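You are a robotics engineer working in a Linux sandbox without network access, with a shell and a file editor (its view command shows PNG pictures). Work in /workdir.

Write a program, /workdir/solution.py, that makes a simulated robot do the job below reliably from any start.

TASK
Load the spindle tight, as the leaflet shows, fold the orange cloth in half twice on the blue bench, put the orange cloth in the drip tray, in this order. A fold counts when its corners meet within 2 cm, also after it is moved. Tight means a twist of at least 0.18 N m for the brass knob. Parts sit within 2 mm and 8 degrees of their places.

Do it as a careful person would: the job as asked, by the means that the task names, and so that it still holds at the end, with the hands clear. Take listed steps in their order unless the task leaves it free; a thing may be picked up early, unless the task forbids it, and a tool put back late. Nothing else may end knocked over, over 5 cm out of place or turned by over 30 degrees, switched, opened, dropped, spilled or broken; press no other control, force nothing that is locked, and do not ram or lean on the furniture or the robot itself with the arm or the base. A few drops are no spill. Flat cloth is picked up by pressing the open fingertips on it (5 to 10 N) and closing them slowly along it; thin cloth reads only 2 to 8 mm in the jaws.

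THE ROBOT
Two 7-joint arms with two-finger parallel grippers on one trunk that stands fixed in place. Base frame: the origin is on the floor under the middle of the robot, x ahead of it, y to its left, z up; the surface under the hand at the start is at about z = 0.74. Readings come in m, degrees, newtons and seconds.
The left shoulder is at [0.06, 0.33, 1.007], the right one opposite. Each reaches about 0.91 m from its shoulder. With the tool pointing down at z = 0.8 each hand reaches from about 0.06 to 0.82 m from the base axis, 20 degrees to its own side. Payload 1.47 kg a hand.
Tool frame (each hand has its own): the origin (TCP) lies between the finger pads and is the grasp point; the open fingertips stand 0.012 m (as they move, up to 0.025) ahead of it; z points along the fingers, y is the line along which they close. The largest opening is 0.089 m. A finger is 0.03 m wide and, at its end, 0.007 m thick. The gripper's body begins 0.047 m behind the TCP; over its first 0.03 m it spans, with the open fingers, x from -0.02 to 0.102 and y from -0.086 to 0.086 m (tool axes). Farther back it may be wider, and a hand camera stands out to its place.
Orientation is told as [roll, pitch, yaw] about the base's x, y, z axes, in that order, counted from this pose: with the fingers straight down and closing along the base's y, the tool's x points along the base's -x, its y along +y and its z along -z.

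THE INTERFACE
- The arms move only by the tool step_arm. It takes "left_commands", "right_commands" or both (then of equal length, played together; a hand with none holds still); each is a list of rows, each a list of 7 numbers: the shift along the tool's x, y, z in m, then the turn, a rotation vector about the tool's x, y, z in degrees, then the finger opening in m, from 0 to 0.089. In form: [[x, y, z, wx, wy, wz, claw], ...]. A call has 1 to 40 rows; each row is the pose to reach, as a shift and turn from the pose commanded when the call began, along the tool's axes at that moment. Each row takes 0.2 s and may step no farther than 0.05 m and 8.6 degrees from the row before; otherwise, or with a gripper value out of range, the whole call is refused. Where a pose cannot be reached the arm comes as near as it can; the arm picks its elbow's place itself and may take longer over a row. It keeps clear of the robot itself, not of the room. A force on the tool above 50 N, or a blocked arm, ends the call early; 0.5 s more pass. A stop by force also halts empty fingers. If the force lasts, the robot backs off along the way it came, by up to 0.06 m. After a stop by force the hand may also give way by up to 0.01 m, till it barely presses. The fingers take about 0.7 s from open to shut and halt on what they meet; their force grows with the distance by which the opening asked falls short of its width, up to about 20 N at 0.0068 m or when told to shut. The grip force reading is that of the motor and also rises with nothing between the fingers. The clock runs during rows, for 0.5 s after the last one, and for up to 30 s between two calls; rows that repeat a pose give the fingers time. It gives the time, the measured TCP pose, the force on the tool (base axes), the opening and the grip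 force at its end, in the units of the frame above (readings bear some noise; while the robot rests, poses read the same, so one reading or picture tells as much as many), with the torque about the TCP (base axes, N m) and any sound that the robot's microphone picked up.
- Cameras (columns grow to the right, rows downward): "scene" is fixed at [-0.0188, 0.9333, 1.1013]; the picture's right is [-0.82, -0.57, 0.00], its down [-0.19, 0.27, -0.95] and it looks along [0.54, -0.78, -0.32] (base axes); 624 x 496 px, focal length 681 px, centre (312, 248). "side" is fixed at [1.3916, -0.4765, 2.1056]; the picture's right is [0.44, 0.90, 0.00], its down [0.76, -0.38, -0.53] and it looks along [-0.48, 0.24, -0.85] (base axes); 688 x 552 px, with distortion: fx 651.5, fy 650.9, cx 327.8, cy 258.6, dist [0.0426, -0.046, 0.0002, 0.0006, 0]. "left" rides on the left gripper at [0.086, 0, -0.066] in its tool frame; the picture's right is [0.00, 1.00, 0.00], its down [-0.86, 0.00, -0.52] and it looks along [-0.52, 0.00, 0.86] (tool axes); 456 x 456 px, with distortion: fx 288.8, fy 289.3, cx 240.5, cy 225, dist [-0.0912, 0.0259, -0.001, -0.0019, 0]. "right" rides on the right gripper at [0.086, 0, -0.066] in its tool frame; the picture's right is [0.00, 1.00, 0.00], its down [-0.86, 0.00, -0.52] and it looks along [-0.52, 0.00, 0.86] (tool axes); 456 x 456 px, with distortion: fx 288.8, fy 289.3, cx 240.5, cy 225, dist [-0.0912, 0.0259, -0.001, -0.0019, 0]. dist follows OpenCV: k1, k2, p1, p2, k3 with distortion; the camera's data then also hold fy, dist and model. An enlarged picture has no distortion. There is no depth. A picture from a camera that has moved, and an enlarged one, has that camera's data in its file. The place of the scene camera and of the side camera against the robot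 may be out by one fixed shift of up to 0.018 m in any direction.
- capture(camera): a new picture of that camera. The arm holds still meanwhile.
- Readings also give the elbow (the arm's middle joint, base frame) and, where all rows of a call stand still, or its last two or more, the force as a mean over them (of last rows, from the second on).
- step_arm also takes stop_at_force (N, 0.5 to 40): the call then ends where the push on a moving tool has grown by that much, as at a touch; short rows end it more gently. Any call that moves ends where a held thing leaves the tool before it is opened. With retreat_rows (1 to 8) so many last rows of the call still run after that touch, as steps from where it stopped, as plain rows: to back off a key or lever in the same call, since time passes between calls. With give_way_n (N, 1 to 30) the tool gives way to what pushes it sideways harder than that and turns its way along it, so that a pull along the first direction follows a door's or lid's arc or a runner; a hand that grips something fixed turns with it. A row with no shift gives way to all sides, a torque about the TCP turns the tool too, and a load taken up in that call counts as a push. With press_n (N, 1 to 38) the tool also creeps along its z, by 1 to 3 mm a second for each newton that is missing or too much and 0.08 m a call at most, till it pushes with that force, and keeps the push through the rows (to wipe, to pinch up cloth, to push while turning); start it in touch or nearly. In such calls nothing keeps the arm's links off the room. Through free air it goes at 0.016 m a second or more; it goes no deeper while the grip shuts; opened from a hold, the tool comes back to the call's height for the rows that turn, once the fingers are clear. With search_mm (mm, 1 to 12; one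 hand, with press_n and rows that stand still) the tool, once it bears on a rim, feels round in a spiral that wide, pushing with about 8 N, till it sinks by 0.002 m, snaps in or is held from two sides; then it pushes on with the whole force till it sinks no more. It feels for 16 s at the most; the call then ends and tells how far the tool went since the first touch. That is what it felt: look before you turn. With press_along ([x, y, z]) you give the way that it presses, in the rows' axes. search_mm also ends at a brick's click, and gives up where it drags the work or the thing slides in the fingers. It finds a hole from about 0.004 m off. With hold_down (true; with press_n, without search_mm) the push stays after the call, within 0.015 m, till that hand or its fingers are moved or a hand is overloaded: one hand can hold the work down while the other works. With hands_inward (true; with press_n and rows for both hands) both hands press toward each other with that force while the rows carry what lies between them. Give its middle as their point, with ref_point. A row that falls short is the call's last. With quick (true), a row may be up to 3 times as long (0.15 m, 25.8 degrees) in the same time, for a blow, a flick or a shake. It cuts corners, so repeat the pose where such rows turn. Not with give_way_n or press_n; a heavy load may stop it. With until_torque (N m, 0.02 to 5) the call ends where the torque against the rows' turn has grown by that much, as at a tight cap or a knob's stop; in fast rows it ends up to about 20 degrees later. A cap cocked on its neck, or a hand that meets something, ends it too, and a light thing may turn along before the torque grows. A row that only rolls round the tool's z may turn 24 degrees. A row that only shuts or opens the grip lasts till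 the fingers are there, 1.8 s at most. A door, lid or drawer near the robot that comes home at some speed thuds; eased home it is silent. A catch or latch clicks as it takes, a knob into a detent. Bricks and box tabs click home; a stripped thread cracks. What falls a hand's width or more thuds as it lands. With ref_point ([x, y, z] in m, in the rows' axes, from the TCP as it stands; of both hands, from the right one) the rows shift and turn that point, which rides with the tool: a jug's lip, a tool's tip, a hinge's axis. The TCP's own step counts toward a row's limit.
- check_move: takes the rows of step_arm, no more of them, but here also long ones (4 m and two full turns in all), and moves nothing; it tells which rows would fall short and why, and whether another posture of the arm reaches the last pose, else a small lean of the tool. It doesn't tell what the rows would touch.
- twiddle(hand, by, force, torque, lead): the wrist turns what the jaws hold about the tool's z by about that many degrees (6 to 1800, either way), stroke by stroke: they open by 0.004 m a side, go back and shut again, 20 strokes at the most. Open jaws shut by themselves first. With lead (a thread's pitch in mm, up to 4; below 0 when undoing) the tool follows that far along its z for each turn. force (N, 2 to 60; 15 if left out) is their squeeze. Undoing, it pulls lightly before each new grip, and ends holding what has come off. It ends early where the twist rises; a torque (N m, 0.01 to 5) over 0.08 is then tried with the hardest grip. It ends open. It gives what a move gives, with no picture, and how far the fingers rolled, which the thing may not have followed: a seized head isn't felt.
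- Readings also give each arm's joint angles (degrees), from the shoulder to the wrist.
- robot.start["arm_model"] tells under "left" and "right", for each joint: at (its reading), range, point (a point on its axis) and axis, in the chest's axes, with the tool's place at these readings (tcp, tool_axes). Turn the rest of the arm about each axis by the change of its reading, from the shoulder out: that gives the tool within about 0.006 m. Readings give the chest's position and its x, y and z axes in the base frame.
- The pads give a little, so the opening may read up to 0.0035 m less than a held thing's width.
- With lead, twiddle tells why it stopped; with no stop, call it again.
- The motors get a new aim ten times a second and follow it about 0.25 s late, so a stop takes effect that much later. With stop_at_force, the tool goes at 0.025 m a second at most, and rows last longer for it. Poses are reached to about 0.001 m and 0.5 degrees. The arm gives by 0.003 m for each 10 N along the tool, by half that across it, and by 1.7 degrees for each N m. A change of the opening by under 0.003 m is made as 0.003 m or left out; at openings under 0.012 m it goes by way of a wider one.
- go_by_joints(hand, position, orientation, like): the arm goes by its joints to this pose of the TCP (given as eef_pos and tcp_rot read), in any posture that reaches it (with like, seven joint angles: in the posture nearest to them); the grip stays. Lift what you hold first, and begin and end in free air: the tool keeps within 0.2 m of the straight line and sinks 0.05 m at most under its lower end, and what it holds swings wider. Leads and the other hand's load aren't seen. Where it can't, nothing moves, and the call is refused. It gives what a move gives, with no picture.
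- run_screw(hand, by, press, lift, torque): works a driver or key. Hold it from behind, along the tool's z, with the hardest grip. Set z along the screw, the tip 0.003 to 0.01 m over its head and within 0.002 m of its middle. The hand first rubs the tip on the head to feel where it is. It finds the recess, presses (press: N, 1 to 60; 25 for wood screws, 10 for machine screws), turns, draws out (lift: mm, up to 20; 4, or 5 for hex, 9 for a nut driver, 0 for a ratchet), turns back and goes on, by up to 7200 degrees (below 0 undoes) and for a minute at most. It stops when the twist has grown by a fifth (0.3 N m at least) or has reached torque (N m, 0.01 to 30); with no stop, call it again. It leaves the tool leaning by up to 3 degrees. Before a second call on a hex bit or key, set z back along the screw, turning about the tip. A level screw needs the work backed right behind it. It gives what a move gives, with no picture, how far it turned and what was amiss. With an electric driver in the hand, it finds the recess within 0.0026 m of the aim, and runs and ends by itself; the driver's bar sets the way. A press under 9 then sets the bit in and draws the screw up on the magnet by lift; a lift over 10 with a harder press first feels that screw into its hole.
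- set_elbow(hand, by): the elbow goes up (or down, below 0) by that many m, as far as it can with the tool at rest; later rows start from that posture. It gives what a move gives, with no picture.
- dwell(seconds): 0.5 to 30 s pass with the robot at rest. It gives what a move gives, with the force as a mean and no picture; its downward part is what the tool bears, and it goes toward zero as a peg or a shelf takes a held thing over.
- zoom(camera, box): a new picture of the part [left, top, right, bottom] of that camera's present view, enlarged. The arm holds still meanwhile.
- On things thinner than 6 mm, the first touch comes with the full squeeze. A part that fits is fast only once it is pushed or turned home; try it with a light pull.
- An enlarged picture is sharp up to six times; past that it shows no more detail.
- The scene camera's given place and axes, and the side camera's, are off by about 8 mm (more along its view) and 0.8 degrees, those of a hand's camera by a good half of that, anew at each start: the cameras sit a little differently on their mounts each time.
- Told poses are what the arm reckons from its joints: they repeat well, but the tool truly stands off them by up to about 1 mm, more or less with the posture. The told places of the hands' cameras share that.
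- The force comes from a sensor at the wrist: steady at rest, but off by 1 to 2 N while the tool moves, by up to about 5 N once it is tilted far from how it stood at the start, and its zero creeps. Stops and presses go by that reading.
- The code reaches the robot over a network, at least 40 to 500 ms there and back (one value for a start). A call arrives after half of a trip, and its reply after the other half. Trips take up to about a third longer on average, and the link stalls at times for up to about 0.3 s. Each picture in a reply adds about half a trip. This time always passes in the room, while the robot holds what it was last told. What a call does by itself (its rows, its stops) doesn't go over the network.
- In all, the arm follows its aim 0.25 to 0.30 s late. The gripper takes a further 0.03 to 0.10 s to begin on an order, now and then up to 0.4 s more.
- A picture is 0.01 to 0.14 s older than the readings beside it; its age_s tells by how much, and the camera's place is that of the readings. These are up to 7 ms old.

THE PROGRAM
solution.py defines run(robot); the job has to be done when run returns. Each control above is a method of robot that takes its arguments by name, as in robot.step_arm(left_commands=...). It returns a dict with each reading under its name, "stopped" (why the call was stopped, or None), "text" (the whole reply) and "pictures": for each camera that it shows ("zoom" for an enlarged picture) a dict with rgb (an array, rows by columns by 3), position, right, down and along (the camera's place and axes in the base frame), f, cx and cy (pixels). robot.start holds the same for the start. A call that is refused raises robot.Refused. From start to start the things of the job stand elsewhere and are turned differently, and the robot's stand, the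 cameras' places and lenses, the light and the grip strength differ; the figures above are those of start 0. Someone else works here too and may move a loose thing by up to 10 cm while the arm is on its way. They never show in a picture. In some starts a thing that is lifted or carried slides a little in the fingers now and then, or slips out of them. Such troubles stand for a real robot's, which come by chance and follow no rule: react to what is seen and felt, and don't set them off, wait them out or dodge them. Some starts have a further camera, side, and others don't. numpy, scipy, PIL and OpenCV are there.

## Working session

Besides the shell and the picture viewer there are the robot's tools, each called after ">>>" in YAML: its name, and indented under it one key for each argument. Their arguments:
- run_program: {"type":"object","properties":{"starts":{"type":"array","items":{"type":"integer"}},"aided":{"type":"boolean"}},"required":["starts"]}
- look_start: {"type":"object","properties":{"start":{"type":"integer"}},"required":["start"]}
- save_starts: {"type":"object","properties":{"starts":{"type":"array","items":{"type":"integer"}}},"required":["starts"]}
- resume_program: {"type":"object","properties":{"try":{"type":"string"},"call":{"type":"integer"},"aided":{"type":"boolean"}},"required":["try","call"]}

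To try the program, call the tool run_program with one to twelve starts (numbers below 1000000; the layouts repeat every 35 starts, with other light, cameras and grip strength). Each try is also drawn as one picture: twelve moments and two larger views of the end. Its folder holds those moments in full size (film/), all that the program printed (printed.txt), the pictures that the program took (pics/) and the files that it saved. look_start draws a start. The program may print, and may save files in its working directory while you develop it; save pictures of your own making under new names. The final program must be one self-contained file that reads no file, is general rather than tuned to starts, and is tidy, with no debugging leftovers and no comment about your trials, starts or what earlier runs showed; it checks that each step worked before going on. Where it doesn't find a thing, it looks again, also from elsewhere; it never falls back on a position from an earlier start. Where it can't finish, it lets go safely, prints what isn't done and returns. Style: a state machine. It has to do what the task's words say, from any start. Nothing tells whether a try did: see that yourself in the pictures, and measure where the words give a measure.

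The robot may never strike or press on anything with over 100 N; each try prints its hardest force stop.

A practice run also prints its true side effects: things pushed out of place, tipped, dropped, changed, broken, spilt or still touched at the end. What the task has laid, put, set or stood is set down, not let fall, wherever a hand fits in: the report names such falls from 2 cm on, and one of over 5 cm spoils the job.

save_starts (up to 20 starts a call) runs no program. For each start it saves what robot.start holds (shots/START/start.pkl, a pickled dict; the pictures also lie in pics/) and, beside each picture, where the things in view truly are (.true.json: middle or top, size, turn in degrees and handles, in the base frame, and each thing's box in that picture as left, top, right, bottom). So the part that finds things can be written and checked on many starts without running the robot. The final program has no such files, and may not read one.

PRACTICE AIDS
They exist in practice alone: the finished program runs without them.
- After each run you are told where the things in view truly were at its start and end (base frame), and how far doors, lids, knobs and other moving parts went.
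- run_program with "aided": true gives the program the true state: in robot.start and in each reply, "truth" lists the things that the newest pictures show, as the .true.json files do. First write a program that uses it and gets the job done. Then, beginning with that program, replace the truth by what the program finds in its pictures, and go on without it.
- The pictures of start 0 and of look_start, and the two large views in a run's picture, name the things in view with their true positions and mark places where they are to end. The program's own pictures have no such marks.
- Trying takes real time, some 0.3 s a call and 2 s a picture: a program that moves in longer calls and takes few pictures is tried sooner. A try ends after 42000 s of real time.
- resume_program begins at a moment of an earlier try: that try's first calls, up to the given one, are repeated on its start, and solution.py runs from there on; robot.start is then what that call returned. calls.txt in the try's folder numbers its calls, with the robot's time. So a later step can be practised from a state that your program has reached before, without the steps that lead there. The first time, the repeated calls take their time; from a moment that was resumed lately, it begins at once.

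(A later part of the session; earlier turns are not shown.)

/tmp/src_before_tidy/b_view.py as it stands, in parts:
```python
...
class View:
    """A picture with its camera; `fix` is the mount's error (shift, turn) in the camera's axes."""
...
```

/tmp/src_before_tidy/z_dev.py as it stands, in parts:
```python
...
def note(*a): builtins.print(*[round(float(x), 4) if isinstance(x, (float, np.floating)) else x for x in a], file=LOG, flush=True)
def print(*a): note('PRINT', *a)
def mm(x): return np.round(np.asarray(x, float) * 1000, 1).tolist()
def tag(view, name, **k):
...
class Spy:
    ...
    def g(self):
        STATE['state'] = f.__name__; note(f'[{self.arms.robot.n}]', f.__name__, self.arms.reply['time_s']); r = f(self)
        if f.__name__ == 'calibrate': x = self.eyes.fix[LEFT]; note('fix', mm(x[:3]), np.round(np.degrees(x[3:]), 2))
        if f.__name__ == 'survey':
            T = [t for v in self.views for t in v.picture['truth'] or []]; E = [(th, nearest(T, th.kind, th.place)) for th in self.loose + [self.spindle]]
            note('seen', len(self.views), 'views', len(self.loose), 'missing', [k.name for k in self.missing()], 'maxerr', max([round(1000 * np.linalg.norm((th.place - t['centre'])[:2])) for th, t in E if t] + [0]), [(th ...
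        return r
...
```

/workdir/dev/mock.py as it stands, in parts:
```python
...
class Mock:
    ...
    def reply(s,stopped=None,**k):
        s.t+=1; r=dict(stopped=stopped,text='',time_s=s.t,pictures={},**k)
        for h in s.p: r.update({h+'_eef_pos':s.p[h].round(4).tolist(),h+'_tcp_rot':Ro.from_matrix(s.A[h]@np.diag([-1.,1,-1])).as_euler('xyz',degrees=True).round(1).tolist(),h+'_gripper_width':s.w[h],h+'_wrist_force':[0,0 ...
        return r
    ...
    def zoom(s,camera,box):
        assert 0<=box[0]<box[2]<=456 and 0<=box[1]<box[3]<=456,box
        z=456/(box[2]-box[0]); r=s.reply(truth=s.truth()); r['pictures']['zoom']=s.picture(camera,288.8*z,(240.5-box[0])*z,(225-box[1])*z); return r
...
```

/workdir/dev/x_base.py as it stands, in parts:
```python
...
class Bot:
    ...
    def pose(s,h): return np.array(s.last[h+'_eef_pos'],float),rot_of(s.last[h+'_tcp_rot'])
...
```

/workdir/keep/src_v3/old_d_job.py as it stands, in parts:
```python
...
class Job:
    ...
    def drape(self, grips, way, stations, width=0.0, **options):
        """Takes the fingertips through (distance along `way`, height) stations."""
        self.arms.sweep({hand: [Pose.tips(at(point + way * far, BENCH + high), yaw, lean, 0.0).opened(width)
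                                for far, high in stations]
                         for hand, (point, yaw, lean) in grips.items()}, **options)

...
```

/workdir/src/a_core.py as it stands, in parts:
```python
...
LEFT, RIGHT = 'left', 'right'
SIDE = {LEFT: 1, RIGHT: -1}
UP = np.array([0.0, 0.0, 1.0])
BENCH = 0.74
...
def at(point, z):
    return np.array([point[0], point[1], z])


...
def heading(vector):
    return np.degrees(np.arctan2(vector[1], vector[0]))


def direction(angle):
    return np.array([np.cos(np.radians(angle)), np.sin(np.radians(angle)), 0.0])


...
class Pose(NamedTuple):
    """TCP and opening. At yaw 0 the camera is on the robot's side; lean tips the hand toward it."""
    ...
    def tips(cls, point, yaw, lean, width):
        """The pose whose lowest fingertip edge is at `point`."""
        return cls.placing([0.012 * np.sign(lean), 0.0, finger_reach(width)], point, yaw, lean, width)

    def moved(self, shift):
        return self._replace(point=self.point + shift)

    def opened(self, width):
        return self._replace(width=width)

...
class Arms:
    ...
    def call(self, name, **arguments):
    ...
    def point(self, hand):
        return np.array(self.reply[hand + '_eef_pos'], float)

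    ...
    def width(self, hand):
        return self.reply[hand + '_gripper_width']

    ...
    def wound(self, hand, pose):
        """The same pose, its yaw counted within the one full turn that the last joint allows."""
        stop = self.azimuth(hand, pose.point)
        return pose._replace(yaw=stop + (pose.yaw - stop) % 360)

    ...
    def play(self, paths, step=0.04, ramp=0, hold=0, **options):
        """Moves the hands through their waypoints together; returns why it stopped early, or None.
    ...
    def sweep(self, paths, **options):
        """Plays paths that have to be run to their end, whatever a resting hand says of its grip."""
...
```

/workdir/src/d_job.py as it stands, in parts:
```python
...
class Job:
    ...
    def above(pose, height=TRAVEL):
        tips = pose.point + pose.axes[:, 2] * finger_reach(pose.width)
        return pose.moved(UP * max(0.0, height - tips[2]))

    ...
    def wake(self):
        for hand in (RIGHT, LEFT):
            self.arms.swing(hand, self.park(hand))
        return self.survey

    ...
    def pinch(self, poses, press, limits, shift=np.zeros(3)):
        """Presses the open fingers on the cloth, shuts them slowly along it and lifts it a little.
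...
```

>>> resume_program:
  try: "088_start413"
  call: 271
  aided: true

```text
start 413: the program ran to its end; ended at 709 s after 48 calls; force stops 0; side effects: none; picture: runs/090_start413/film.png
truly, at the start (base frame, m): dipping spindle middle [0.468, 0.16, 0.795], turned -137.0 degrees; white spacer middle [0.455, 0.373, 0.747], turned -92.0 degrees; large stator middle [0.364, 0.342, 0.75], turned -133.0 degrees; white spacer middle [0.392, 0.241, 0.747], turned 40.0 degrees; medium stator middle [0.563, 0.316, 0.748], turned -68.0 degrees; white spacer middle [0.253, 0.128, 0.747], turned 50.0 degrees; small stator middle [0.566, 0.452, 0.747], turned -155.0 degrees; brass knob middle [0.27, 0.24, 0.751], turned -23.0 degrees; orange cloth middle [0.426, -0.094, 0.741], its own corners [[0.264, 0.036, 0.741], [0.291, -0.252, 0.741], [0.588, -0.224, 0.741], [0.558, 0.058, 0.741]], 100% lying open; blue bench top [0.55, -0.05, 0.74], turned -90.0 degrees; drip tray top [0.461, -0.418, 0.744], turned -124.0 degrees; leaflet middle [0.719, 0.276, 0.873], turned -87.0 degrees; drip tray middle [0.461, -0.418, 0.75], turned -124.0 degrees
truly, at the end (base frame, m): dipping spindle middle [0.47, 0.162, 0.795], turned -137.0 degrees; white spacer middle [0.47, 0.162, 0.789], turned -92.0 degrees; large stator middle [0.47, 0.162, 0.772], turned -132.0 degrees; white spacer middle [0.47, 0.162, 0.755], turned 39.0 degrees; medium stator middle [0.47, 0.162, 0.804], turned -69.0 degrees; white spacer middle [0.47, 0.162, 0.82], turned 50.0 degrees; small stator middle [0.47, 0.162, 0.834], turned -176.0 degrees; brass knob middle [0.47, 0.162, 0.853], turned -110.0 degrees; orange cloth middle [0.457, -0.103, 0.744], its own corners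 [[0.519, 0.04, 0.741], [0.491, -0.239, 0.741], [0.553, -0.218, 0.741], [0.524, 0.034, 0.743]], 50% lying open; blue bench top [0.55, -0.05, 0.74], turned -90.0 degrees; drip tray top [0.461, -0.418, 0.744], turned -124.0 degrees; drip tray middle [0.461, -0.418, 0.75], turned -124.0 degrees
```

```bash
cd /workdir && cat runs/090_start413/dbg.txt | cut -c1-220; sed -n 8,26p runs/090_start413/trace.txt | cut -c1-200; ls runs/090_start413/pics | grep png | tail -12 | tr '\n' ' '; P=runs/088_start413/pics; python3 - <<'E'
import cv2, numpy as np
P='/workdir/runs/088_start413/pics/'
a=cv2.imread(P+'314_left.png')[60:320,120:380]; 
ims=[cv2.resize(x,(520,520),interpolation=cv2.INTER_CUBIC) for x in (a,cv2.imread(P+'319_left.png'),cv2.imread(P+'322_right.png'))]
cv2.imwrite('/tmp/m.png',np.hstack(ims))
E
```

```text
[2] inspect_cloth 591.8
cloth [ 0.443 -0.103] yaw 1 size [151.1, 295.6] own [[66, 145], [30, -135], [72, -144], [68, 146]] near 43 far 290
[4] fold_again 594.6
plan ['left', 'right'] 0.0 6
pinch [0.0018, 0.0024]
PRINT fold_again: the fingers did not catch all the layers of the cloth
[19] recover 625.1
  ! 21 stopped in row 4 (left hand): the held thing left the tool; the commanded pose is now the measured one
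[25] inspect_cloth 639.5
cloth [ 0.449 -0.101] yaw 1 size [154.9, 285.6] own [[63, 145], [23, -135], [78, -130], [69, 138]] near 55 far 283
[27] fold_again 644.9
plan ['left', 'right'] 0.0 6
pinch [0.0032, 0.0028]
PRINT fold_again: the fingers did not catch all the layers of the cloth
[42] give_up 695.0
  ! 44 stopped in row 3 (left hand): the held thing left the tool; the commanded pose is now the measured one
PRINT Not done: the cloth is not folded twice; the cloth is not in the drip tray.
seats [] spot errs [0.0, 0.0] time 709.3 pics 8
13 612.3 step_arm l 1 {'stop_at_force': 6} [0.3754, -0.1017, 0.7796] [-0.2, -18.1, 1.1] [0.0, 0.6, 0.2] 0.0403 0.0 [55, 24, 1, 121, -34, 29, -93] 
13 612.3 step_arm r 1 {'stop_at_force': 6} [0.5021, -0.0983, 0.7767] [0.1, 0.0, -178.8] [0.5, -0.2, 0.3] 0.0395 0.2 [-4, 27, 32, 121, -23, 38, 42] 
14 614.5 step_arm l 7 {'press_n': 13} [0.3802, -0.1045, 0.7681] [-0.5, -18.0, 1.1] [-3.6, 1.4, 13.4] 0.0413 2.7 [55, 27, 1, 120, -35, 27, -92] 
14 614.5 step_arm r 7 {'press_n': 13} [0.5035, -0.0973, 0.7667] [0.1, 0.3, -178.8] [-2.1, -0.9, 13.2] 0.0399 1.9 [-2, 28, 31, 121, -24, 37, 43] 
15 618.1 step_arm l 14 {'press_n': 13} [0.3832, -0.1065, 0.7696] [-1.0, -18.4, 1.7] [0.0, -0.7, 13.0] 0.0018 17.9 [55, 27, 1, 120, -36, 27, -92] 
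15 618.1 step_arm r 14 {'press_n': 13} [0.5046, -0.0968, 0.7672] [-0.1, 0.6, -178.6] [1.1, 0.3, 11.3] 0.0024 19.7 [-3, 28, 31, 121, -24, 36, 43] 
16 619.5 step_arm l 3  [0.378, -0.0997, 0.7772] [-0.1, -18.1, 1.5] [0.0, 0.5, 0.4] 0.0018 18.6 [55, 25, 2, 121, -35, 29, -92] 
16 619.5 step_arm r 3  [0.5005, -0.099, 0.7785] [0.1, 0.1, -178.6] [0.7, 0.3, 0.2] 0.0024 19.6 [-4, 26, 32, 122, -22, 38, 42] 
17 620.5 step_arm l 1  [0.3804, -0.1041, 0.7708] [-0.1, -18.1, 1.0] [0.5, 0.7, 0.6] 0.0018 17.8 [55, 26, 2, 120, -35, 28, -92] 
17 620.5 step_arm r 1  [0.5039, -0.0967, 0.7698] [0.1, 0.1, -179.1] [0.6, -0.1, 0.2] 0.0024 19.7 [-2, 28, 31, 121, -23, 37, 43] 
18 622.1 step_arm l 4 {'press_n': 13} [0.384, -0.1069, 0.7689] [-0.4, -18.2, 1.0] [-2.0, 2.6, 13.0] 0.0018 18.4 [55, 27, 1, 119, -35, 28, -92] 
18 622.1 step_arm r 4 {'press_n': 13} [0.5058, -0.0957, 0.7674] [-0.3, 0.0, -179.0] [-1.5, -1.1, 13.6] 0.0024 19.2 [-2, 28, 30, 120, -23, 37, 43] 
19 625.1 step_arm l 10 {'press_n': 13} [0.3856, -0.1069, 0.7647] [-0.4, -18.3, 1.1] [-2.5, 1.8, 13.1] 0.0427 3.4 [55, 28, 1, 119, -36, 27, -92] 
19 625.1 step_arm r 10 {'press_n': 13} [0.5058, -0.0953, 0.7618] [-0.3, 0.0, -178.9] [0.6, -0.1, 11.4] 0.043 3.0 [-2, 29, 30, 120, -24, 36, 43] 
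20 628.0 step_arm l 1  [0.3862, -0.1077, 0.7645] [-0.3, -18.3, 0.9] [0.3, -0.4, 11.6] 0.0598 2.6 [55, 28, 1, 119, -36, 27, -92] 
21 630.0 step_arm l 8  [0.3851, -0.104, 0.8208] [0.4, -18.1, 0.7] [-0.1, 0.8, 0.1] 0.0584 0.1 [52, 20, 5, 119, -31, 35, -98] stopped in row 4 (left hand): the held t
22 631.9 step_arm r 1  [0.5063, -0.0945, 0.7635] [0.0, 0.3, -178.8] [0.9, 0.4, 3.6] 0.0577 0.0 [-2, 29, 30, 120, -24, 37, 43] 
23 634.3 step_arm r 8  [0.506, -0.095, 0.9211] [0.1, 0.2, -178.8] [0.4, 0.0, -0.1] 0.057 0.1 [-7, 11, 37, 114, -8, 57, 32] 
24 635.4 set_elbow l 0  [0.3852, -0.1039, 0.8207] [0.4, -18.1, 0.7] [-0.2, 0.8, 0.2] 0.0584 0.1 [52, 20, 5, 119, -31, 35, -98] 
315_left.png 316_right.png 318_left.png 323_left.png 326_right.png 342_left.png 348_left.png 351_right.png 
```

View /tmp/m.png

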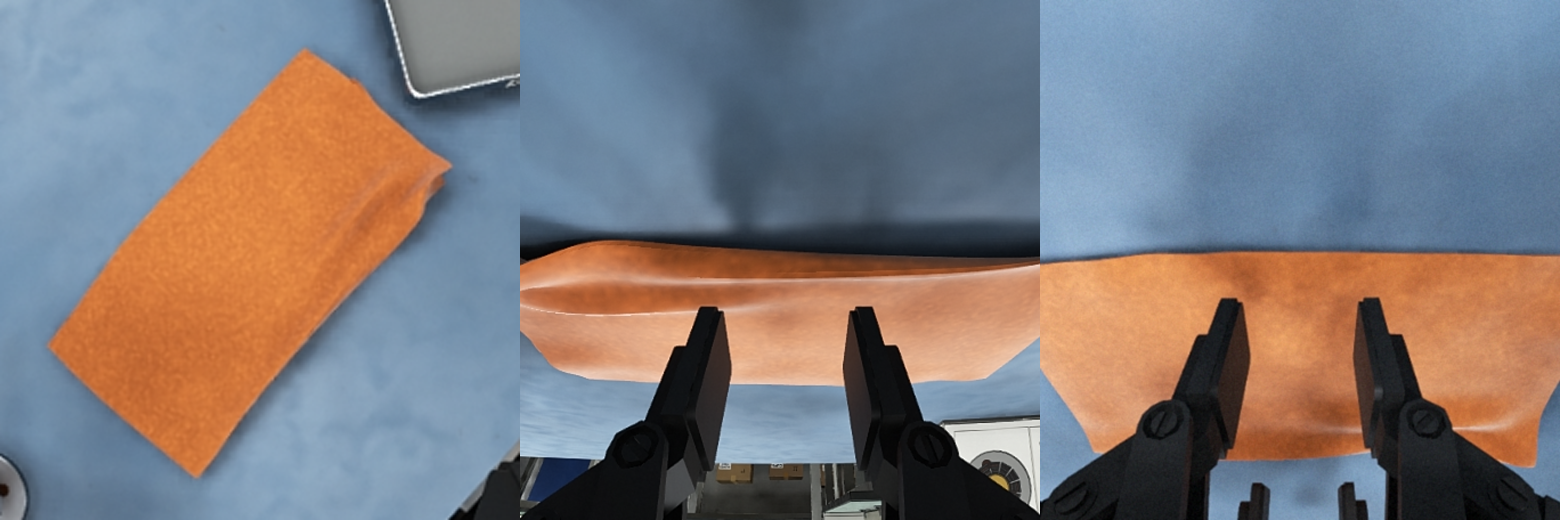

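```bash
cd /workdir && cat > src/s_res5.py <<'E'
def corners_(job, zoom=True):
    if zoom:
        job.arms.call('zoom', camera='scene', box=[270, 130, 530, 330])
    for cam in ('scene', 'side', 'right', 'left'):
        T = [t for t in job.arms.call('capture', camera=cam)['truth'] if t['name'] == 'orange cloth']
        if T: return np.array(T[0]['own_corners'])
def START(job):
    arms = job.arms; way = -direction(5); ahead = -way; left = direction(95)
    note([(arms.point(h), arms.width(h), arms.reply[h + '_tcp_rot']) for h in SIDE])
    grips = {h: arms.aim[h].opened(0.0).moved(way * 0.178 - UP * 0.155) for h in SIDE}
    for h in SIDE: arms.aim[h] = arms.aim[h].opened(0.0)
    def show(name):
        H = corners_(job); p = (arms.point(LEFT) + arms.point(RIGHT)) / 2; note(name, mm((H - p) @ ahead), mm((H - p) @ left), mm(H[:, 2] - BENCH), mm([arms.width(h) for h in SIDE]))
    show('hang')
    for st in [(-0.158, 0.132), (-0.104, 0.117), (-0.044, 0.057), (0.0, 0.005)]:
        job.drape(grips, way, [st], step=0.012); show(str(st))
E
./bld a_core b_view c_vision d_job z_dev s_res5; grep -n "def \|'''\|\"\"\"" src/old_d_job.py | tail -30; ls keep
```

```text
103:    def wake(self):
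108:    def survey(self):
117:    def calibrate(self):
127:    def spot(self, thing):
128:        """Looks closely at a thing and brings its place up to date; tells how far that moved."""
139:    def grasp_for(self, part):
140:        """The pose that grips a part, with the fingers still open round it."""
155:    def fetch(self):
175:    def carrying(self, height, yaw=None):
176:        """The pose that has the held part's foot on the spindle's axis at this height."""
181:    def line_up(self, pose):
182:        """Brings the held part over the shaft and sees where both are."""
191:    def foot_height(self):
194:    def feel_for_hole(self):
199:    def thread(self):
219:    def hold_base(self):
220:        """The right hand's fingertips press on the foot of the spindle, either side of the stack."""
240:    def start_knob(self):
259:    def twiddle(self, angle, torque):
266:    def screw_down(self):
275:    def let_go_of_spindle(self):
290:    def see_cloth(self, near):
297:    def pinch(self, poses, press, shift=np.zeros(3)):
298:        """Presses the open fingers on the cloth and shuts them slowly along it."""
307:    def drape(self, grips, way, stations, width=0.0, **options):
308:        """Takes the fingertips through (distance along `way`, height) stations."""
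313:    def fold_once(self):
335:    def fold_again(self):
356:    def stow(self):
387:def run(robot):
final_v1.py
final_v2.py
final_v3.py
src_v1
src_v3
```

>>> resume_program:
  try: "088_start413"
  call: 266
  aided: true

```text
start 413: the program ran to its end; ended at 587 s after 14 calls; force stops 0; side effects: dip cloth is still touched; picture: runs/091_start413/film.png
truly, at the start (base frame, m): dipping spindle middle [0.468, 0.16, 0.795], turned -137.0 degrees; white spacer middle [0.455, 0.373, 0.747], turned -92.0 degrees; large stator middle [0.364, 0.342, 0.75], turned -133.0 degrees; white spacer middle [0.392, 0.241, 0.747], turned 40.0 degrees; medium stator middle [0.563, 0.316, 0.748], turned -68.0 degrees; white spacer middle [0.253, 0.128, 0.747], turned 50.0 degrees; small stator middle [0.566, 0.452, 0.747], turned -155.0 degrees; brass knob middle [0.27, 0.24, 0.751], turned -23.0 degrees; orange cloth middle [0.426, -0.094, 0.741], its own corners [[0.264, 0.036, 0.741], [0.291, -0.252, 0.741], [0.588, -0.224, 0.741], [0.558, 0.058, 0.741]], 100% lying open; blue bench top [0.55, -0.05, 0.74], turned -90.0 degrees; drip tray top [0.461, -0.418, 0.744], turned -124.0 degrees; leaflet middle [0.719, 0.276, 0.873], turned -87.0 degrees; drip tray middle [0.461, -0.418, 0.75], turned -124.0 degrees
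truly, at the end (base frame, m): dipping spindle middle [0.47, 0.162, 0.795], turned -137.0 degrees; white spacer middle [0.47, 0.162, 0.789], turned -92.0 degrees; large stator middle [0.47, 0.162, 0.772], turned -132.0 degrees; white spacer middle [0.47, 0.162, 0.755], turned 39.0 degrees; medium stator middle [0.47, 0.162, 0.804], turned -69.0 degrees; white spacer middle [0.47, 0.162, 0.82], turned 50.0 degrees; small stator middle [0.47, 0.162, 0.834], turned -176.0 degrees; brass knob middle [0.47, 0.162, 0.853], turned -110.0 degrees; orange cloth middle [0.453, -0.095, 0.743], its own corners [[0.511, 0.053, 0.741], [0.489, -0.228, 0.741], [0.533, -0.236, 0.741], [0.512, 0.054, 0.743]], 48% lying open; blue bench top [0.55, -0.05, 0.74], turned -90.0 degrees; drip tray top [0.461, -0.418, 0.744], turned -124.0 degrees; drip tray middle [0.461, -0.418, 0.75], turned -124.0 degrees; leaflet middle [0.719, 0.276, 0.873], turned -87.0 degrees
```

```bash
cd /workdir && cat runs/091_start413/dbg.txt | cut -c1-240; python3 - <<'E'
import cv2, numpy as np, glob
F=sorted(glob.glob('/workdir/runs/091_start413/pics/*zoom.png'))[-5:]
print(F)
ims=[cv2.resize(cv2.imread(f),(520,400)) for f in F]; ims.append(np.zeros_like(ims[0]))
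cv2.imwrite('/tmp/m.png',np.vstack([np.hstack(ims[:3]),np.hstack(ims[3:])]))
E
```

```text
[(array([0.5578, 0.0506, 0.9184]), 0.0024, [0.5, 0.1, 94.7]), (array([ 0.5837, -0.217 ,  0.9205]), 0.0024, [0.0, 0.3, -85.2])]
hang [-1.6, -18.9, 9.2, 3.4] [139.9, -149.7, -150.2, 139.4] [20.0, 40.0, 26.0, 21.0] [2.4, 2.4]
(-0.158, 0.132) [-3.8, -18.2, 9.9, 2.9] [141.7, -149.2, -148.6, 138.1] [1.0, 16.0, 3.0, 1.0] [2.4, 2.4]
(-0.104, 0.117) [37.1, -15.7, 50.9, 39.0] [142.8, -139.7, -147.5, 141.6] [1.0, 1.0, 1.0, 2.0] [2.4, 2.4]
(-0.044, 0.057) [96.8, 45.1, 98.8, 98.9] [142.2, -139.4, -145.1, 143.0] [1.0, 1.0, 1.0, 3.0] [2.4, 2.4]
(0.0, 0.005) [128.2, 81.8, 125.0, 129.3] [141.2, -136.9, -148.7, 142.1] [1.0, 1.0, 1.0, 3.0] [2.4, 2.4]
seats [] spot errs [0.0, 0.0] time 586.6 pics 10
['/workdir/runs/091_start413/pics/309_zoom.png', '/workdir/runs/091_start413/pics/312_zoom.png', '/workdir/runs/091_start413/pics/315_zoom.png', '/workdir/runs/091_start413/pics/318_zoom.png', '/workdir/runs/091_start413/pics/321_zoom.png']
```

View /tmp/m.png

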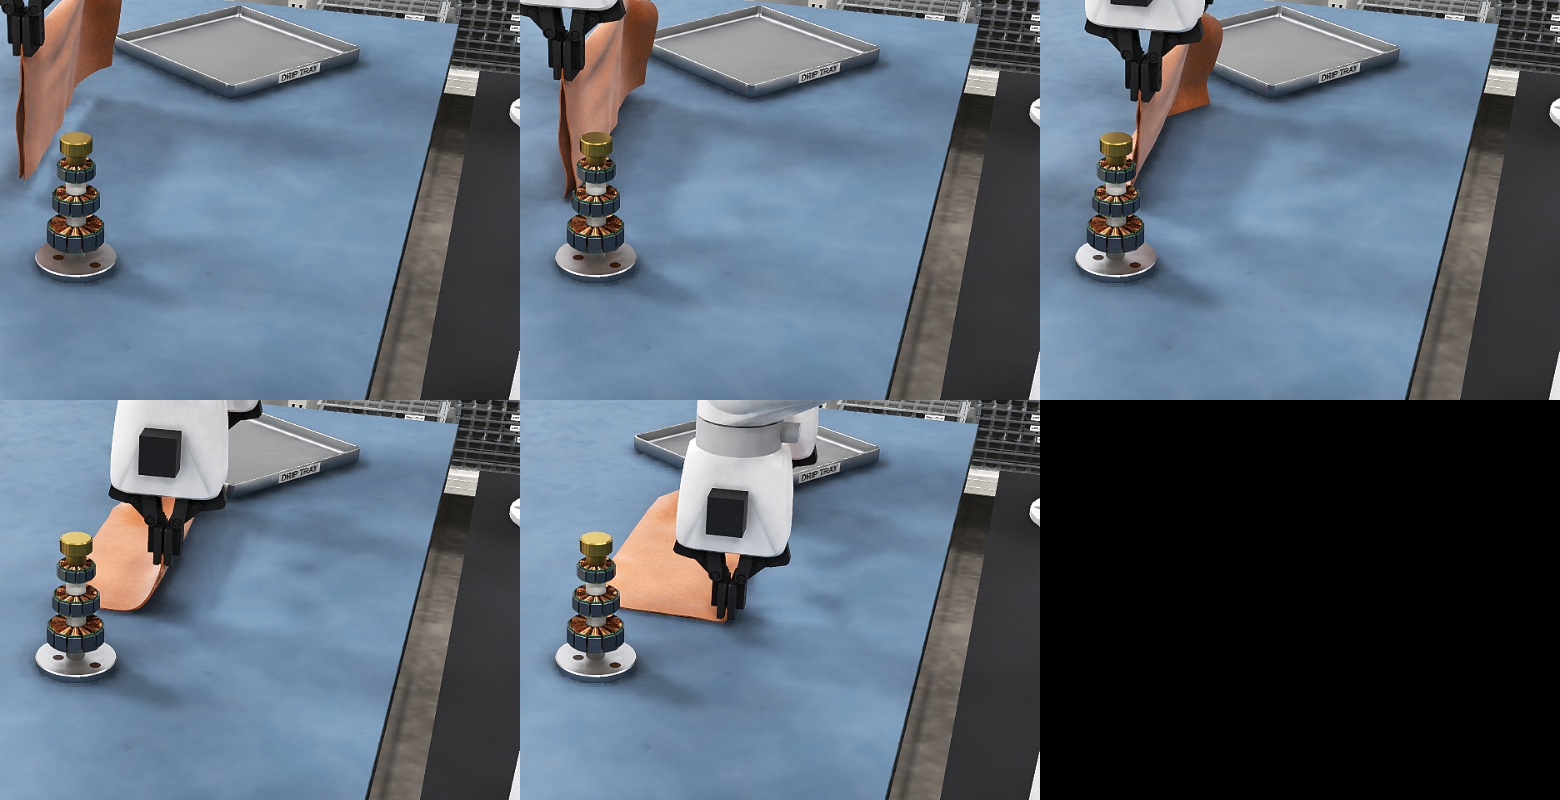

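```bash
cd /workdir && cat > src/s_res6.py <<'E'
def START(job):
    arms = job.arms
    arms.call('capture', camera='right'); arms.call('capture', camera='left')
    arms.call('zoom', camera='scene', box=[230, 70, 370, 230])
    r = arms.call('capture', camera='side'); T = [t for t in r['truth'] if t['name'] == 'orange cloth'][0]; note(T)
    b = T['box']; arms.call('zoom', camera='side', box=[int(b[0]) - 30, int(b[1]) - 30, int(b[2]) + 30, int(b[3]) + 30])
E
./bld a_core b_view c_vision d_job z_dev s_res6
```

```text
(no output)
```

>>> resume_program:
  try: "088_start413"
  call: 266
  aided: true

```text
start 413: the program ran to its end; ended at 578 s after 4 calls; force stops 0; side effects: dip cloth is still touched; picture: runs/092_start413/film.png
truly, at the start (base frame, m): dipping spindle middle [0.468, 0.16, 0.795], turned -137.0 degrees; white spacer middle [0.455, 0.373, 0.747], turned -92.0 degrees; large stator middle [0.364, 0.342, 0.75], turned -133.0 degrees; white spacer middle [0.392, 0.241, 0.747], turned 40.0 degrees; medium stator middle [0.563, 0.316, 0.748], turned -68.0 degrees; white spacer middle [0.253, 0.128, 0.747], turned 50.0 degrees; small stator middle [0.566, 0.452, 0.747], turned -155.0 degrees; brass knob middle [0.27, 0.24, 0.751], turned -23.0 degrees; orange cloth middle [0.426, -0.094, 0.741], its own corners [[0.264, 0.036, 0.741], [0.291, -0.252, 0.741], [0.588, -0.224, 0.741], [0.558, 0.058, 0.741]], 100% lying open; blue bench top [0.55, -0.05, 0.74], turned -90.0 degrees; drip tray top [0.461, -0.418, 0.744], turned -124.0 degrees; leaflet middle [0.719, 0.276, 0.873], turned -87.0 degrees; drip tray middle [0.461, -0.418, 0.75], turned -124.0 degrees
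truly, at the end (base frame, m): dipping spindle middle [0.47, 0.162, 0.795], turned -137.0 degrees; white spacer middle [0.47, 0.162, 0.789], turned -92.0 degrees; large stator middle [0.47, 0.162, 0.772], turned -132.0 degrees; medium stator middle [0.47, 0.162, 0.804], turned -69.0 degrees; white spacer middle [0.47, 0.162, 0.82], turned 50.0 degrees; small stator middle [0.47, 0.162, 0.834], turned -176.0 degrees; brass knob middle [0.47, 0.162, 0.853], turned -110.0 degrees; orange cloth middle [0.571, -0.085, 0.834], its own corners [[0.556, 0.056, 0.76], [0.564, -0.233, 0.78], [0.592, -0.232, 0.766], [0.561, 0.056, 0.761]], 9% lying open; drip tray top [0.461, -0.418, 0.744], turned -124.0 degrees; leaflet middle [0.719, 0.276, 0.873], turned -87.0 degrees; drip tray middle [0.461, -0.418, 0.75], turned -124.0 degrees
```

```bash
cd /workdir && cat runs/092_start413/dbg.txt | cut -c1-400; ls runs/092_start413/pics | grep png | tail -6; python3 - <<'E'
import cv2, numpy as np, glob
F=sorted(glob.glob('/workdir/runs/092_start413/pics/*.png'))[-4:]
F=[f for f in F if 'side' not in f]
ims=[cv2.resize(cv2.imread(f),(520,520)) for f in F]
cv2.imwrite('/tmp/m.png',np.hstack(ims))
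E
```

```text
{'name': 'orange cloth', 'centre': [0.572, -0.085, 0.834], 'corners': [[0.556, 0.067, 0.892], [0.554, -0.224, 0.852], [0.597, -0.231, 0.766], [0.564, 0.064, 0.833]], 'top_z': 0.908, 'own_corners': [[0.559, 0.056, 0.76], [0.566, -0.233, 0.779], [0.597, -0.231, 0.766], [0.564, 0.056, 0.761]], 'lies_open': 0.09}
Traceback (most recent call last):
  File "solution.py", line 1569, in run
    try: (START(job) if 'START' in globals() else job.run())
  File "solution.py", line 1579, in START
    b = T['box']; arms.call('zoom', camera='side', box=[int(b[0]) - 30, int(b[1]) - 30, int(b[2]) + 30, int(b[3]) + 30])
KeyError: 'box'
seats [] spot errs [0.0, 0.0] time 576.0 pics 4
310_right.png
311_left.png
312_zoom.png
313_side.png
```

View /tmp/m.png

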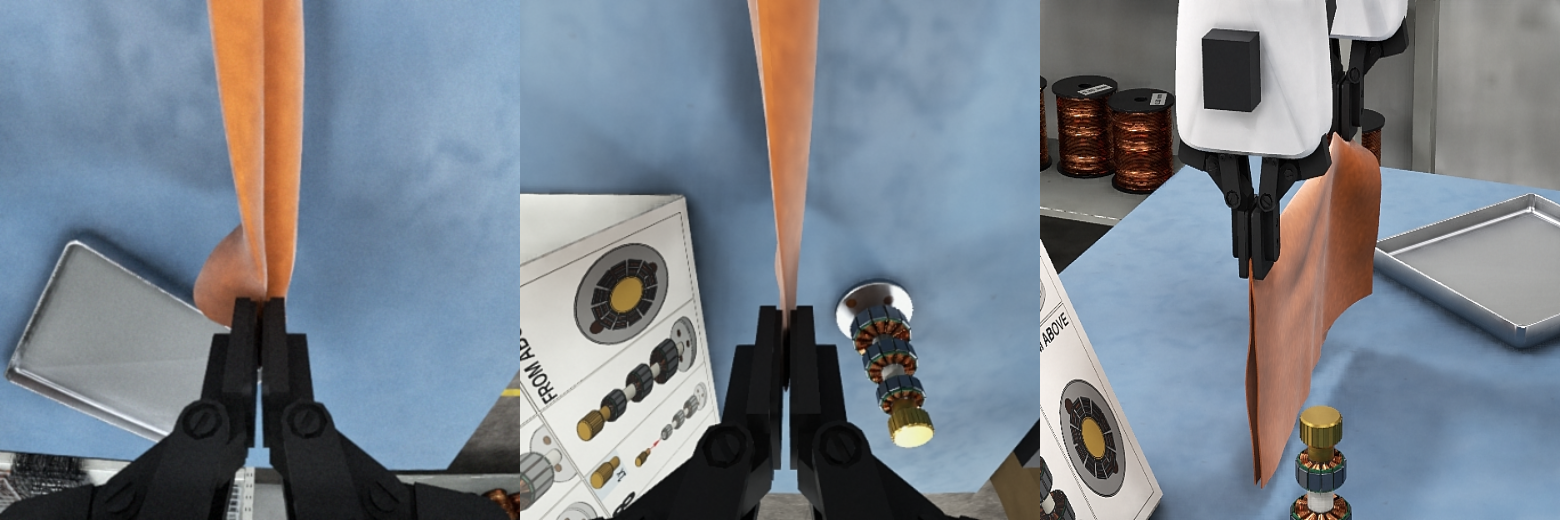

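```bash
cd /workdir && cat > src/s_res6.py <<'E'
def corners_(job):
    for cam in ('scene', 'side', 'right', 'left'):
        T = [t for t in job.arms.call('capture', camera=cam)['truth'] if t['name'] == 'orange cloth']
        if T: return np.array(T[0]['own_corners'])
def START(job):
    arms = job.arms; way = -direction(5); ahead = -way; left = direction(95)
    for h in SIDE: arms.aim[h] = arms.aim[h].opened(0.0)
    H0 = dict(arms.aim); grips = {h: H0[h].moved(way * 0.178 - UP * 0.155) for h in SIDE}
    def show(name):
        H = corners_(job); p = (arms.point(LEFT) + arms.point(RIGHT)) / 2; note(name, mm((H - p) @ ahead), mm((H - p) @ left), mm(H[:, 2] - BENCH), mm([arms.width(h) for h in SIDE]), [arms.reply[h + '_wrist_force'] for h in SIDE], mm(np.linalg.norm(arms.point(LEFT) - arms.point(RIGHT))))
    def go(*offs, **o): note(arms.play({h: [H0[h].moved(ahead * a + left * SIDE[h] * s + UP * z) for a, s, z in offs] for h in SIDE}, **o))
    EXPERIMENT(job, go, show, grips, way)
def EXPERIMENT(job, go, show, grips, way):
    show('hang')
    go((0, 0.003, 0), hold=3); show('apart 6')
    go((0, 0.006, 0), hold=3); show('apart 12')
    go((0, 0.0, 0), hold=3); show('back')
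    go((0, -0.015, 0), hold=3); show('slack 30')
    go((0, 0.0, 0), hold=3); show('back')
    go((0, 0, 0.045), (0, 0, 0), (0, 0, 0.045), (0, 0, 0), step=0.049, hold=4); show('bob')
    go((-0.045, 0, 0), (0, 0, 0), (-0.045, 0, 0), (0, 0, 0), step=0.049, hold=6); show('swing')
E
./bld a_core b_view c_vision d_job z_dev s_res6
```

```text
(no output)
```

>>> resume_program:
  try: "088_start413"
  call: 266
  aided: true

```text
start 413: the program ran to its end; ended at 592 s after 15 calls; force stops 0; side effects: dip cloth is still touched; picture: runs/093_start413/film.png
truly, at the start (base frame, m): dipping spindle middle [0.468, 0.16, 0.795], turned -137.0 degrees; white spacer middle [0.455, 0.373, 0.747], turned -92.0 degrees; large stator middle [0.364, 0.342, 0.75], turned -133.0 degrees; white spacer middle [0.392, 0.241, 0.747], turned 40.0 degrees; medium stator middle [0.563, 0.316, 0.748], turned -68.0 degrees; white spacer middle [0.253, 0.128, 0.747], turned 50.0 degrees; small stator middle [0.566, 0.452, 0.747], turned -155.0 degrees; brass knob middle [0.27, 0.24, 0.751], turned -23.0 degrees; orange cloth middle [0.426, -0.094, 0.741], its own corners [[0.264, 0.036, 0.741], [0.291, -0.252, 0.741], [0.588, -0.224, 0.741], [0.558, 0.058, 0.741]], 100% lying open; blue bench top [0.55, -0.05, 0.74], turned -90.0 degrees; drip tray top [0.461, -0.418, 0.744], turned -124.0 degrees; leaflet middle [0.719, 0.276, 0.873], turned -87.0 degrees; drip tray middle [0.461, -0.418, 0.75], turned -124.0 degrees
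truly, at the end (base frame, m): dipping spindle middle [0.47, 0.162, 0.795], turned -137.0 degrees; white spacer middle [0.47, 0.162, 0.789], turned -92.0 degrees; large stator middle [0.47, 0.162, 0.772], turned -132.0 degrees; medium stator middle [0.47, 0.162, 0.804], turned -69.0 degrees; white spacer middle [0.47, 0.162, 0.82], turned 50.0 degrees; small stator middle [0.47, 0.162, 0.834], turned -176.0 degrees; brass knob middle [0.47, 0.162, 0.853], turned -110.0 degrees; orange cloth middle [0.569, -0.083, 0.83], its own corners [[0.55, 0.063, 0.758], [0.569, -0.233, 0.769], [0.587, -0.231, 0.765], [0.558, 0.056, 0.76]], 11% lying open; blue bench top [0.55, -0.05, 0.74], turned -90.0 degrees; drip tray top [0.461, -0.418, 0.744], turned -124.0 degrees; leaflet middle [0.719, 0.276, 0.873], turned -87.0 degrees; drip tray middle [0.461, -0.418, 0.75], turned -124.0 degrees
```

```bash
cd /workdir; cat runs/093_start413/dbg.txt | grep -v '^None' | cut -c1-260
```

```text
hang [3.4, -16.7, 17.3, 7.5] [139.4, -147.9, -149.9, 140.1] [20.0, 39.0, 26.0, 21.0] [2.4, 2.4] [[0.2, -2.7, 0.3], [-0.1, 3.1, 0.1]] 268.9
apart 6 [-2.2, -16.5, 8.6, 2.8] [140.9, -148.9, -148.1, 140.5] [21.0, 38.0, 26.0, 23.0] [2.4, 2.4] [[0.8, -4.4, -0.2], [-0.2, 5.3, 0.4]] 271.1
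apart 12 [-2.1, -10.5, 9.6, 2.7] [144.0, -147.4, -147.1, 141.6] [21.0, 35.0, 27.0, 24.0] [2.4, 2.4] [[0.9, -6.5, -0.4], [-0.2, 7.1, 0.3]] 274.9
back [-2.2, -3.7, 9.3, 3.6] [143.0, -148.9, -149.1, 140.5] [19.0, 35.0, 27.0, 22.0] [2.4, 2.4] [[0.4, -1.7, -0.3], [0.3, 2.7, 0.1]] 270.3
slack 30 [3.2, -24.3, -10.9, 12.4] [147.8, -143.9, -151.1, 137.9] [21.0, 32.0, 27.0, 22.0] [2.4, 2.4] [[0.4, 0.7, 0.0], [0.3, -0.2, -0.2]] 243.3
back [-1.2, -13.1, 3.0, 4.2] [147.1, -149.0, -148.4, 140.6] [18.0, 30.0, 26.0, 21.0] [2.4, 2.4] [[0.5, -2.2, 0.0], [0.2, 2.7, 0.0]] 270.5
bob [-4.0, -12.9, 9.2, 3.4] [147.2, -149.1, -149.1, 140.5] [18.0, 30.0, 26.0, 21.0] [2.4, 2.4] [[0.7, -2.1, -0.2], [0.1, 2.7, 0.1]] 270.7
swing [5.5, -4.3, 13.8, 9.0] [147.6, -148.7, -148.3, 141.3] [18.0, 28.0, 25.0, 21.0] [2.4, 2.4] [[0.4, -2.4, 0.0], [0.2, 3.1, 0.1]] 271.3
seats [] spot errs [0.0, 0.0] time 591.8 pics 8
```

```bash
cd /workdir && python3 - <<'E'
import cv2, numpy as np, glob
F=sorted(glob.glob('/workdir/runs/093_start413/pics/*scene.png'))[-8:]
ims=[cv2.resize(cv2.imread(f)[90:230,240:360],(240,280),interpolation=cv2.INTER_CUBIC) for f in F]
cv2.imwrite('/tmp/m.png',np.vstack([np.hstack(ims[:4]),np.hstack(ims[4:])]))
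E
python3 - <<'E'
import re
s=open('/workdir/src/s_res6.py').read()
s=s[:s.index('def EXPERIMENT')]
open('/workdir/src/s_res6.py','w').write(s+'''def lay(job, grips, way, show):
    job.drape(grips, way, [(-0.158, 0.132), (-0.104, 0.117), (-0.044, 0.057), (0.0, 0.005)], step=0.012); show('laid')
''')
open('/workdir/src/s_e.py','w').write('''def EXPERIMENT(job, go, show, grips, way):
    go((0, -0.015, 0), hold=1); go((0, -0.003, 0), hold=3); show('slack, back to no tension')
    grips = {h: g.moved(-direction(95) * SIDE[h] * 0.003) for h, g in grips.items()}
    lay(job, grips, way, show)
''')
E
./bld a_core b_view c_vision d_job z_dev s_res6 s_e
```

```text
(no output)
```

View /tmp/m.png

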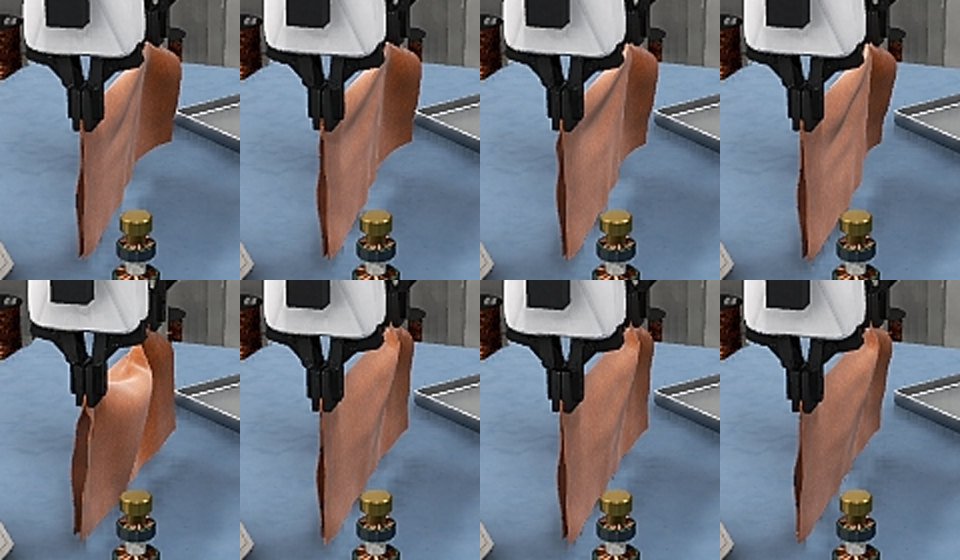

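>>> resume_program:
  try: "088_start413"
  call: 266
  aided: true

```text
start 413: the program ran to its end; ended at 585 s after 5 calls; force stops 0; side effects: dip cloth is still touched; picture: runs/094_start413/film.png
truly, at the start (base frame, m): dipping spindle middle [0.468, 0.16, 0.795], turned -137.0 degrees; white spacer middle [0.455, 0.373, 0.747], turned -92.0 degrees; large stator middle [0.364, 0.342, 0.75], turned -133.0 degrees; white spacer middle [0.392, 0.241, 0.747], turned 40.0 degrees; medium stator middle [0.563, 0.316, 0.748], turned -68.0 degrees; white spacer middle [0.253, 0.128, 0.747], turned 50.0 degrees; small stator middle [0.566, 0.452, 0.747], turned -155.0 degrees; brass knob middle [0.27, 0.24, 0.751], turned -23.0 degrees; orange cloth middle [0.426, -0.094, 0.741], its own corners [[0.264, 0.036, 0.741], [0.291, -0.252, 0.741], [0.588, -0.224, 0.741], [0.558, 0.058, 0.741]], 100% lying open; blue bench top [0.55, -0.05, 0.74], turned -90.0 degrees; drip tray top [0.461, -0.418, 0.744], turned -124.0 degrees; leaflet middle [0.719, 0.276, 0.873], turned -87.0 degrees; drip tray middle [0.461, -0.418, 0.75], turned -124.0 degrees
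truly, at the end (base frame, m): dipping spindle middle [0.47, 0.162, 0.795], turned -137.0 degrees; white spacer middle [0.47, 0.162, 0.789], turned -92.0 degrees; large stator middle [0.47, 0.162, 0.772], turned -132.0 degrees; medium stator middle [0.47, 0.162, 0.804], turned -69.0 degrees; white spacer middle [0.47, 0.162, 0.82], turned 50.0 degrees; small stator middle [0.47, 0.162, 0.834], turned -176.0 degrees; brass knob middle [0.47, 0.162, 0.853], turned -110.0 degrees; orange cloth middle [0.452, -0.096, 0.743], its own corners [[0.51, 0.052, 0.741], [0.492, -0.227, 0.741], [0.533, -0.236, 0.744], [0.512, 0.054, 0.743]], 48% lying open; blue bench top [0.55, -0.05, 0.74], turned -90.0 degrees; drip tray top [0.461, -0.418, 0.744], turned -124.0 degrees; drip tray middle [0.461, -0.418, 0.75], turned -124.0 degrees; leaflet middle [0.719, 0.276, 0.873], turned -87.0 degrees
```

```bash
cd /workdir; cat runs/094_start413/dbg.txt | grep -v '^None' | cut -c1-260; for r in 082 083 084 085 086 087; do echo $r $(ls -d runs/${r}_* | wc -l); grep -h "^hang\|^L " runs/${r}_*/dbg.txt | head -8 | cut -c1-200; done
```

```text
slack, back to no tension [-3.9, -18.3, 4.8, 1.1] [140.4, -150.5, -150.5, 139.9] [18.0, 39.0, 25.0, 21.0] [2.4, 2.4] [[0.6, -0.6, 0.0], [0.2, 1.2, 0.2]] 266.4
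laid [128.4, 86.1, 126.1, 130.5] [139.8, -136.6, -150.1, 141.6] [1.0, 1.0, 4.0, 3.0] [2.4, 2.4] [[0.6, -0.5, 1.9], [0.7, 1.6, 0.8]] 266.9
seats [] spot errs [0.0, 0.0] time 584.3 pics 2
082 8
083 9
084 4
hang [1.7, 6.1, 9.1, 8.2] [20.0, 19.0, 20.0, 22.0]
L A -1 -2 [1.0, 0.9]
L B -1 -3 [0.8, 1.0]
L C -1 -4 [0.6, 1.0]
L A -1 -3 [0.6, 0.5]
L B -1 -3 [0.7, 1.0]
L C -1 -4 [0.7, 0.7]
L A -1 -3 [0.8, 0.8]
085 1
hang [-6.6, -1.0, 0.5, 8.0] [154.2, -142.3, -145.1, 146.7] [29.0, 18.0, 19.0, 30.0]
L A -25 -2 [1.9, 0.7]
hang [0.5, 6.2, 8.7, 9.1] [154.4, -143.1, -145.8, 145.7] [31.0, 19.0, 20.0, 26.0]
L B -8 -3 [2.5, 0.6]
hang [6.8, -0.8, 3.9, 11.2] [154.8, -142.0, -145.2, 147.5] [30.0, 19.0, 20.0, 28.0]
L A -6 -3 [1.3, 0.5]
086 1
hang [-6.6, -1.0, 0.5, 8.0] [154.2, -142.3, -145.1, 146.7] [29.0, 18.0, 19.0, 30.0]
L B -7 -4 [1.6, 0.9]
hang [4.6, 2.2, 6.8, 11.1] [154.5, -142.5, -145.7, 146.5] [28.0, 19.0, 20.0, 28.0]
L A -5 -4 [1.6, 0.5]
hang [8.9, 5.2, 7.9, 12.4] [154.5, -141.6, -145.2, 146.0] [29.0, 19.0, 19.0, 28.0]
L B -4 -3 [1.3, 0.8]
hang [4.3, -1.3, 3.5, 9.8] [154.9, -141.6, -145.8, 146.7] [29.0, 19.0, 20.0, 28.0]
L A -6 -4 [1.5, 0.5]
087 1
hang [147.9, -145.1, -145.7, 141.5] [20.0, 19.0, 19.0, 22.0]
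```

```bash
cd /workdir && cat > src/s_inset.py <<'E'
def corners_(job):
    for cam in ('scene', 'right', 'left'):
        T = [t for t in job.arms.call('capture', camera=cam)['truth'] if t['name'] == 'orange cloth']
        if T: return np.array(T[0]['own_corners'])
INSETS_ = [-0.002, 0.004, 0.010, 0.016, 0.021, 0.027]
def START(job):
    arms = job.arms; job.wake(); job.tight = True; job.loaded = 7; G = globals()
    C = np.array([t for t in arms.robot.start['truth'] if t['name'] == 'orange cloth'][0]['own_corners'])
    yaw = (heading(C[2] + C[3] - C[0] - C[1]) + 45) % 90 - 45; ahead, left = direction(yaw), direction(yaw + 90)
    k0 = int(arms.robot.start['pictures']['left']['rgb'].sum()); rng = np.random.default_rng(k0)
    ins = dict(zip(SIDE, rng.choice(INSETS_, 2, replace=False)))
    G['cloth_has_moved'] = lambda *a: False; job.eyes.look = lambda h: None; job.views = [None]
    grips = {}
    for hand, side in SIDE.items():
        m = (C[0] + C[3]) / 2 if side > 0 else (C[1] + C[2]) / 2
        grips[hand] = arms.wound(hand, Pose.tips(at(m, BENCH) - left * side * ins[hand], yaw + 90 * side, 0.0, 0.04))
    job.pinch(grips, 7, [(0.0, 0.02)] * 2); W = mm([arms.width(h) for h in SIDE])
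    way, crease = -ahead, np.clip(C.mean(0)[0] - 0.41, 0.03, 0.13)
    grips = {hand: pose.moved(way * crease + left * SIDE[hand] * 0.003) for hand, pose in grips.items()}
    job.drape(grips, way, [(-crease, 0.153)], step=0.02)
    job.drape(grips, way, [(-0.178, 0.155)], step=0.02, hold=2)
    H = corners_(job); F = [round(abs(np.dot(arms.reply[h + '_wrist_force'], left)), 1) for h in SIDE]
    for h in SIDE: tag(View(arms.call('capture', camera=h)['pictures'][h], job.eyes.fix[h]), 'hang')
    job.drape(grips, way, [(-0.158, 0.132), (-0.104, 0.117), (-0.044, 0.057), (0.0, 0.005)], step=0.012)
    job.drape(grips, way, [(0.01, 0.005), (0.03, 0.008)], width=0.02, ramp=3)
    arms.sweep({hand: [job.above(arms.aim[hand].opened(0.03))] for hand in grips})
    L = corners_(job); r = lambda x: round(1000 * x)
    for i, (h, lo, up) in enumerate(((LEFT, 0, 3), (RIGHT, 1, 2))):
        note('I', r(ins[h]), h[0], 'w', W[i], 'F', F[i], 'out', r((H[[lo, up]].mean(0) - arms.point(h)) @ left * SIDE[h]), 'hem', r(H[lo, 2] - BENCH), r(H[up, 2] - BENCH), 'laid', r((L[lo] - L[up]) @ ahead), r((L[lo] - L[up]) @ left * SIDE[h]))
E
./bld a_core b_view c_vision d_job z_dev s_inset
```

```text
(no output)
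```

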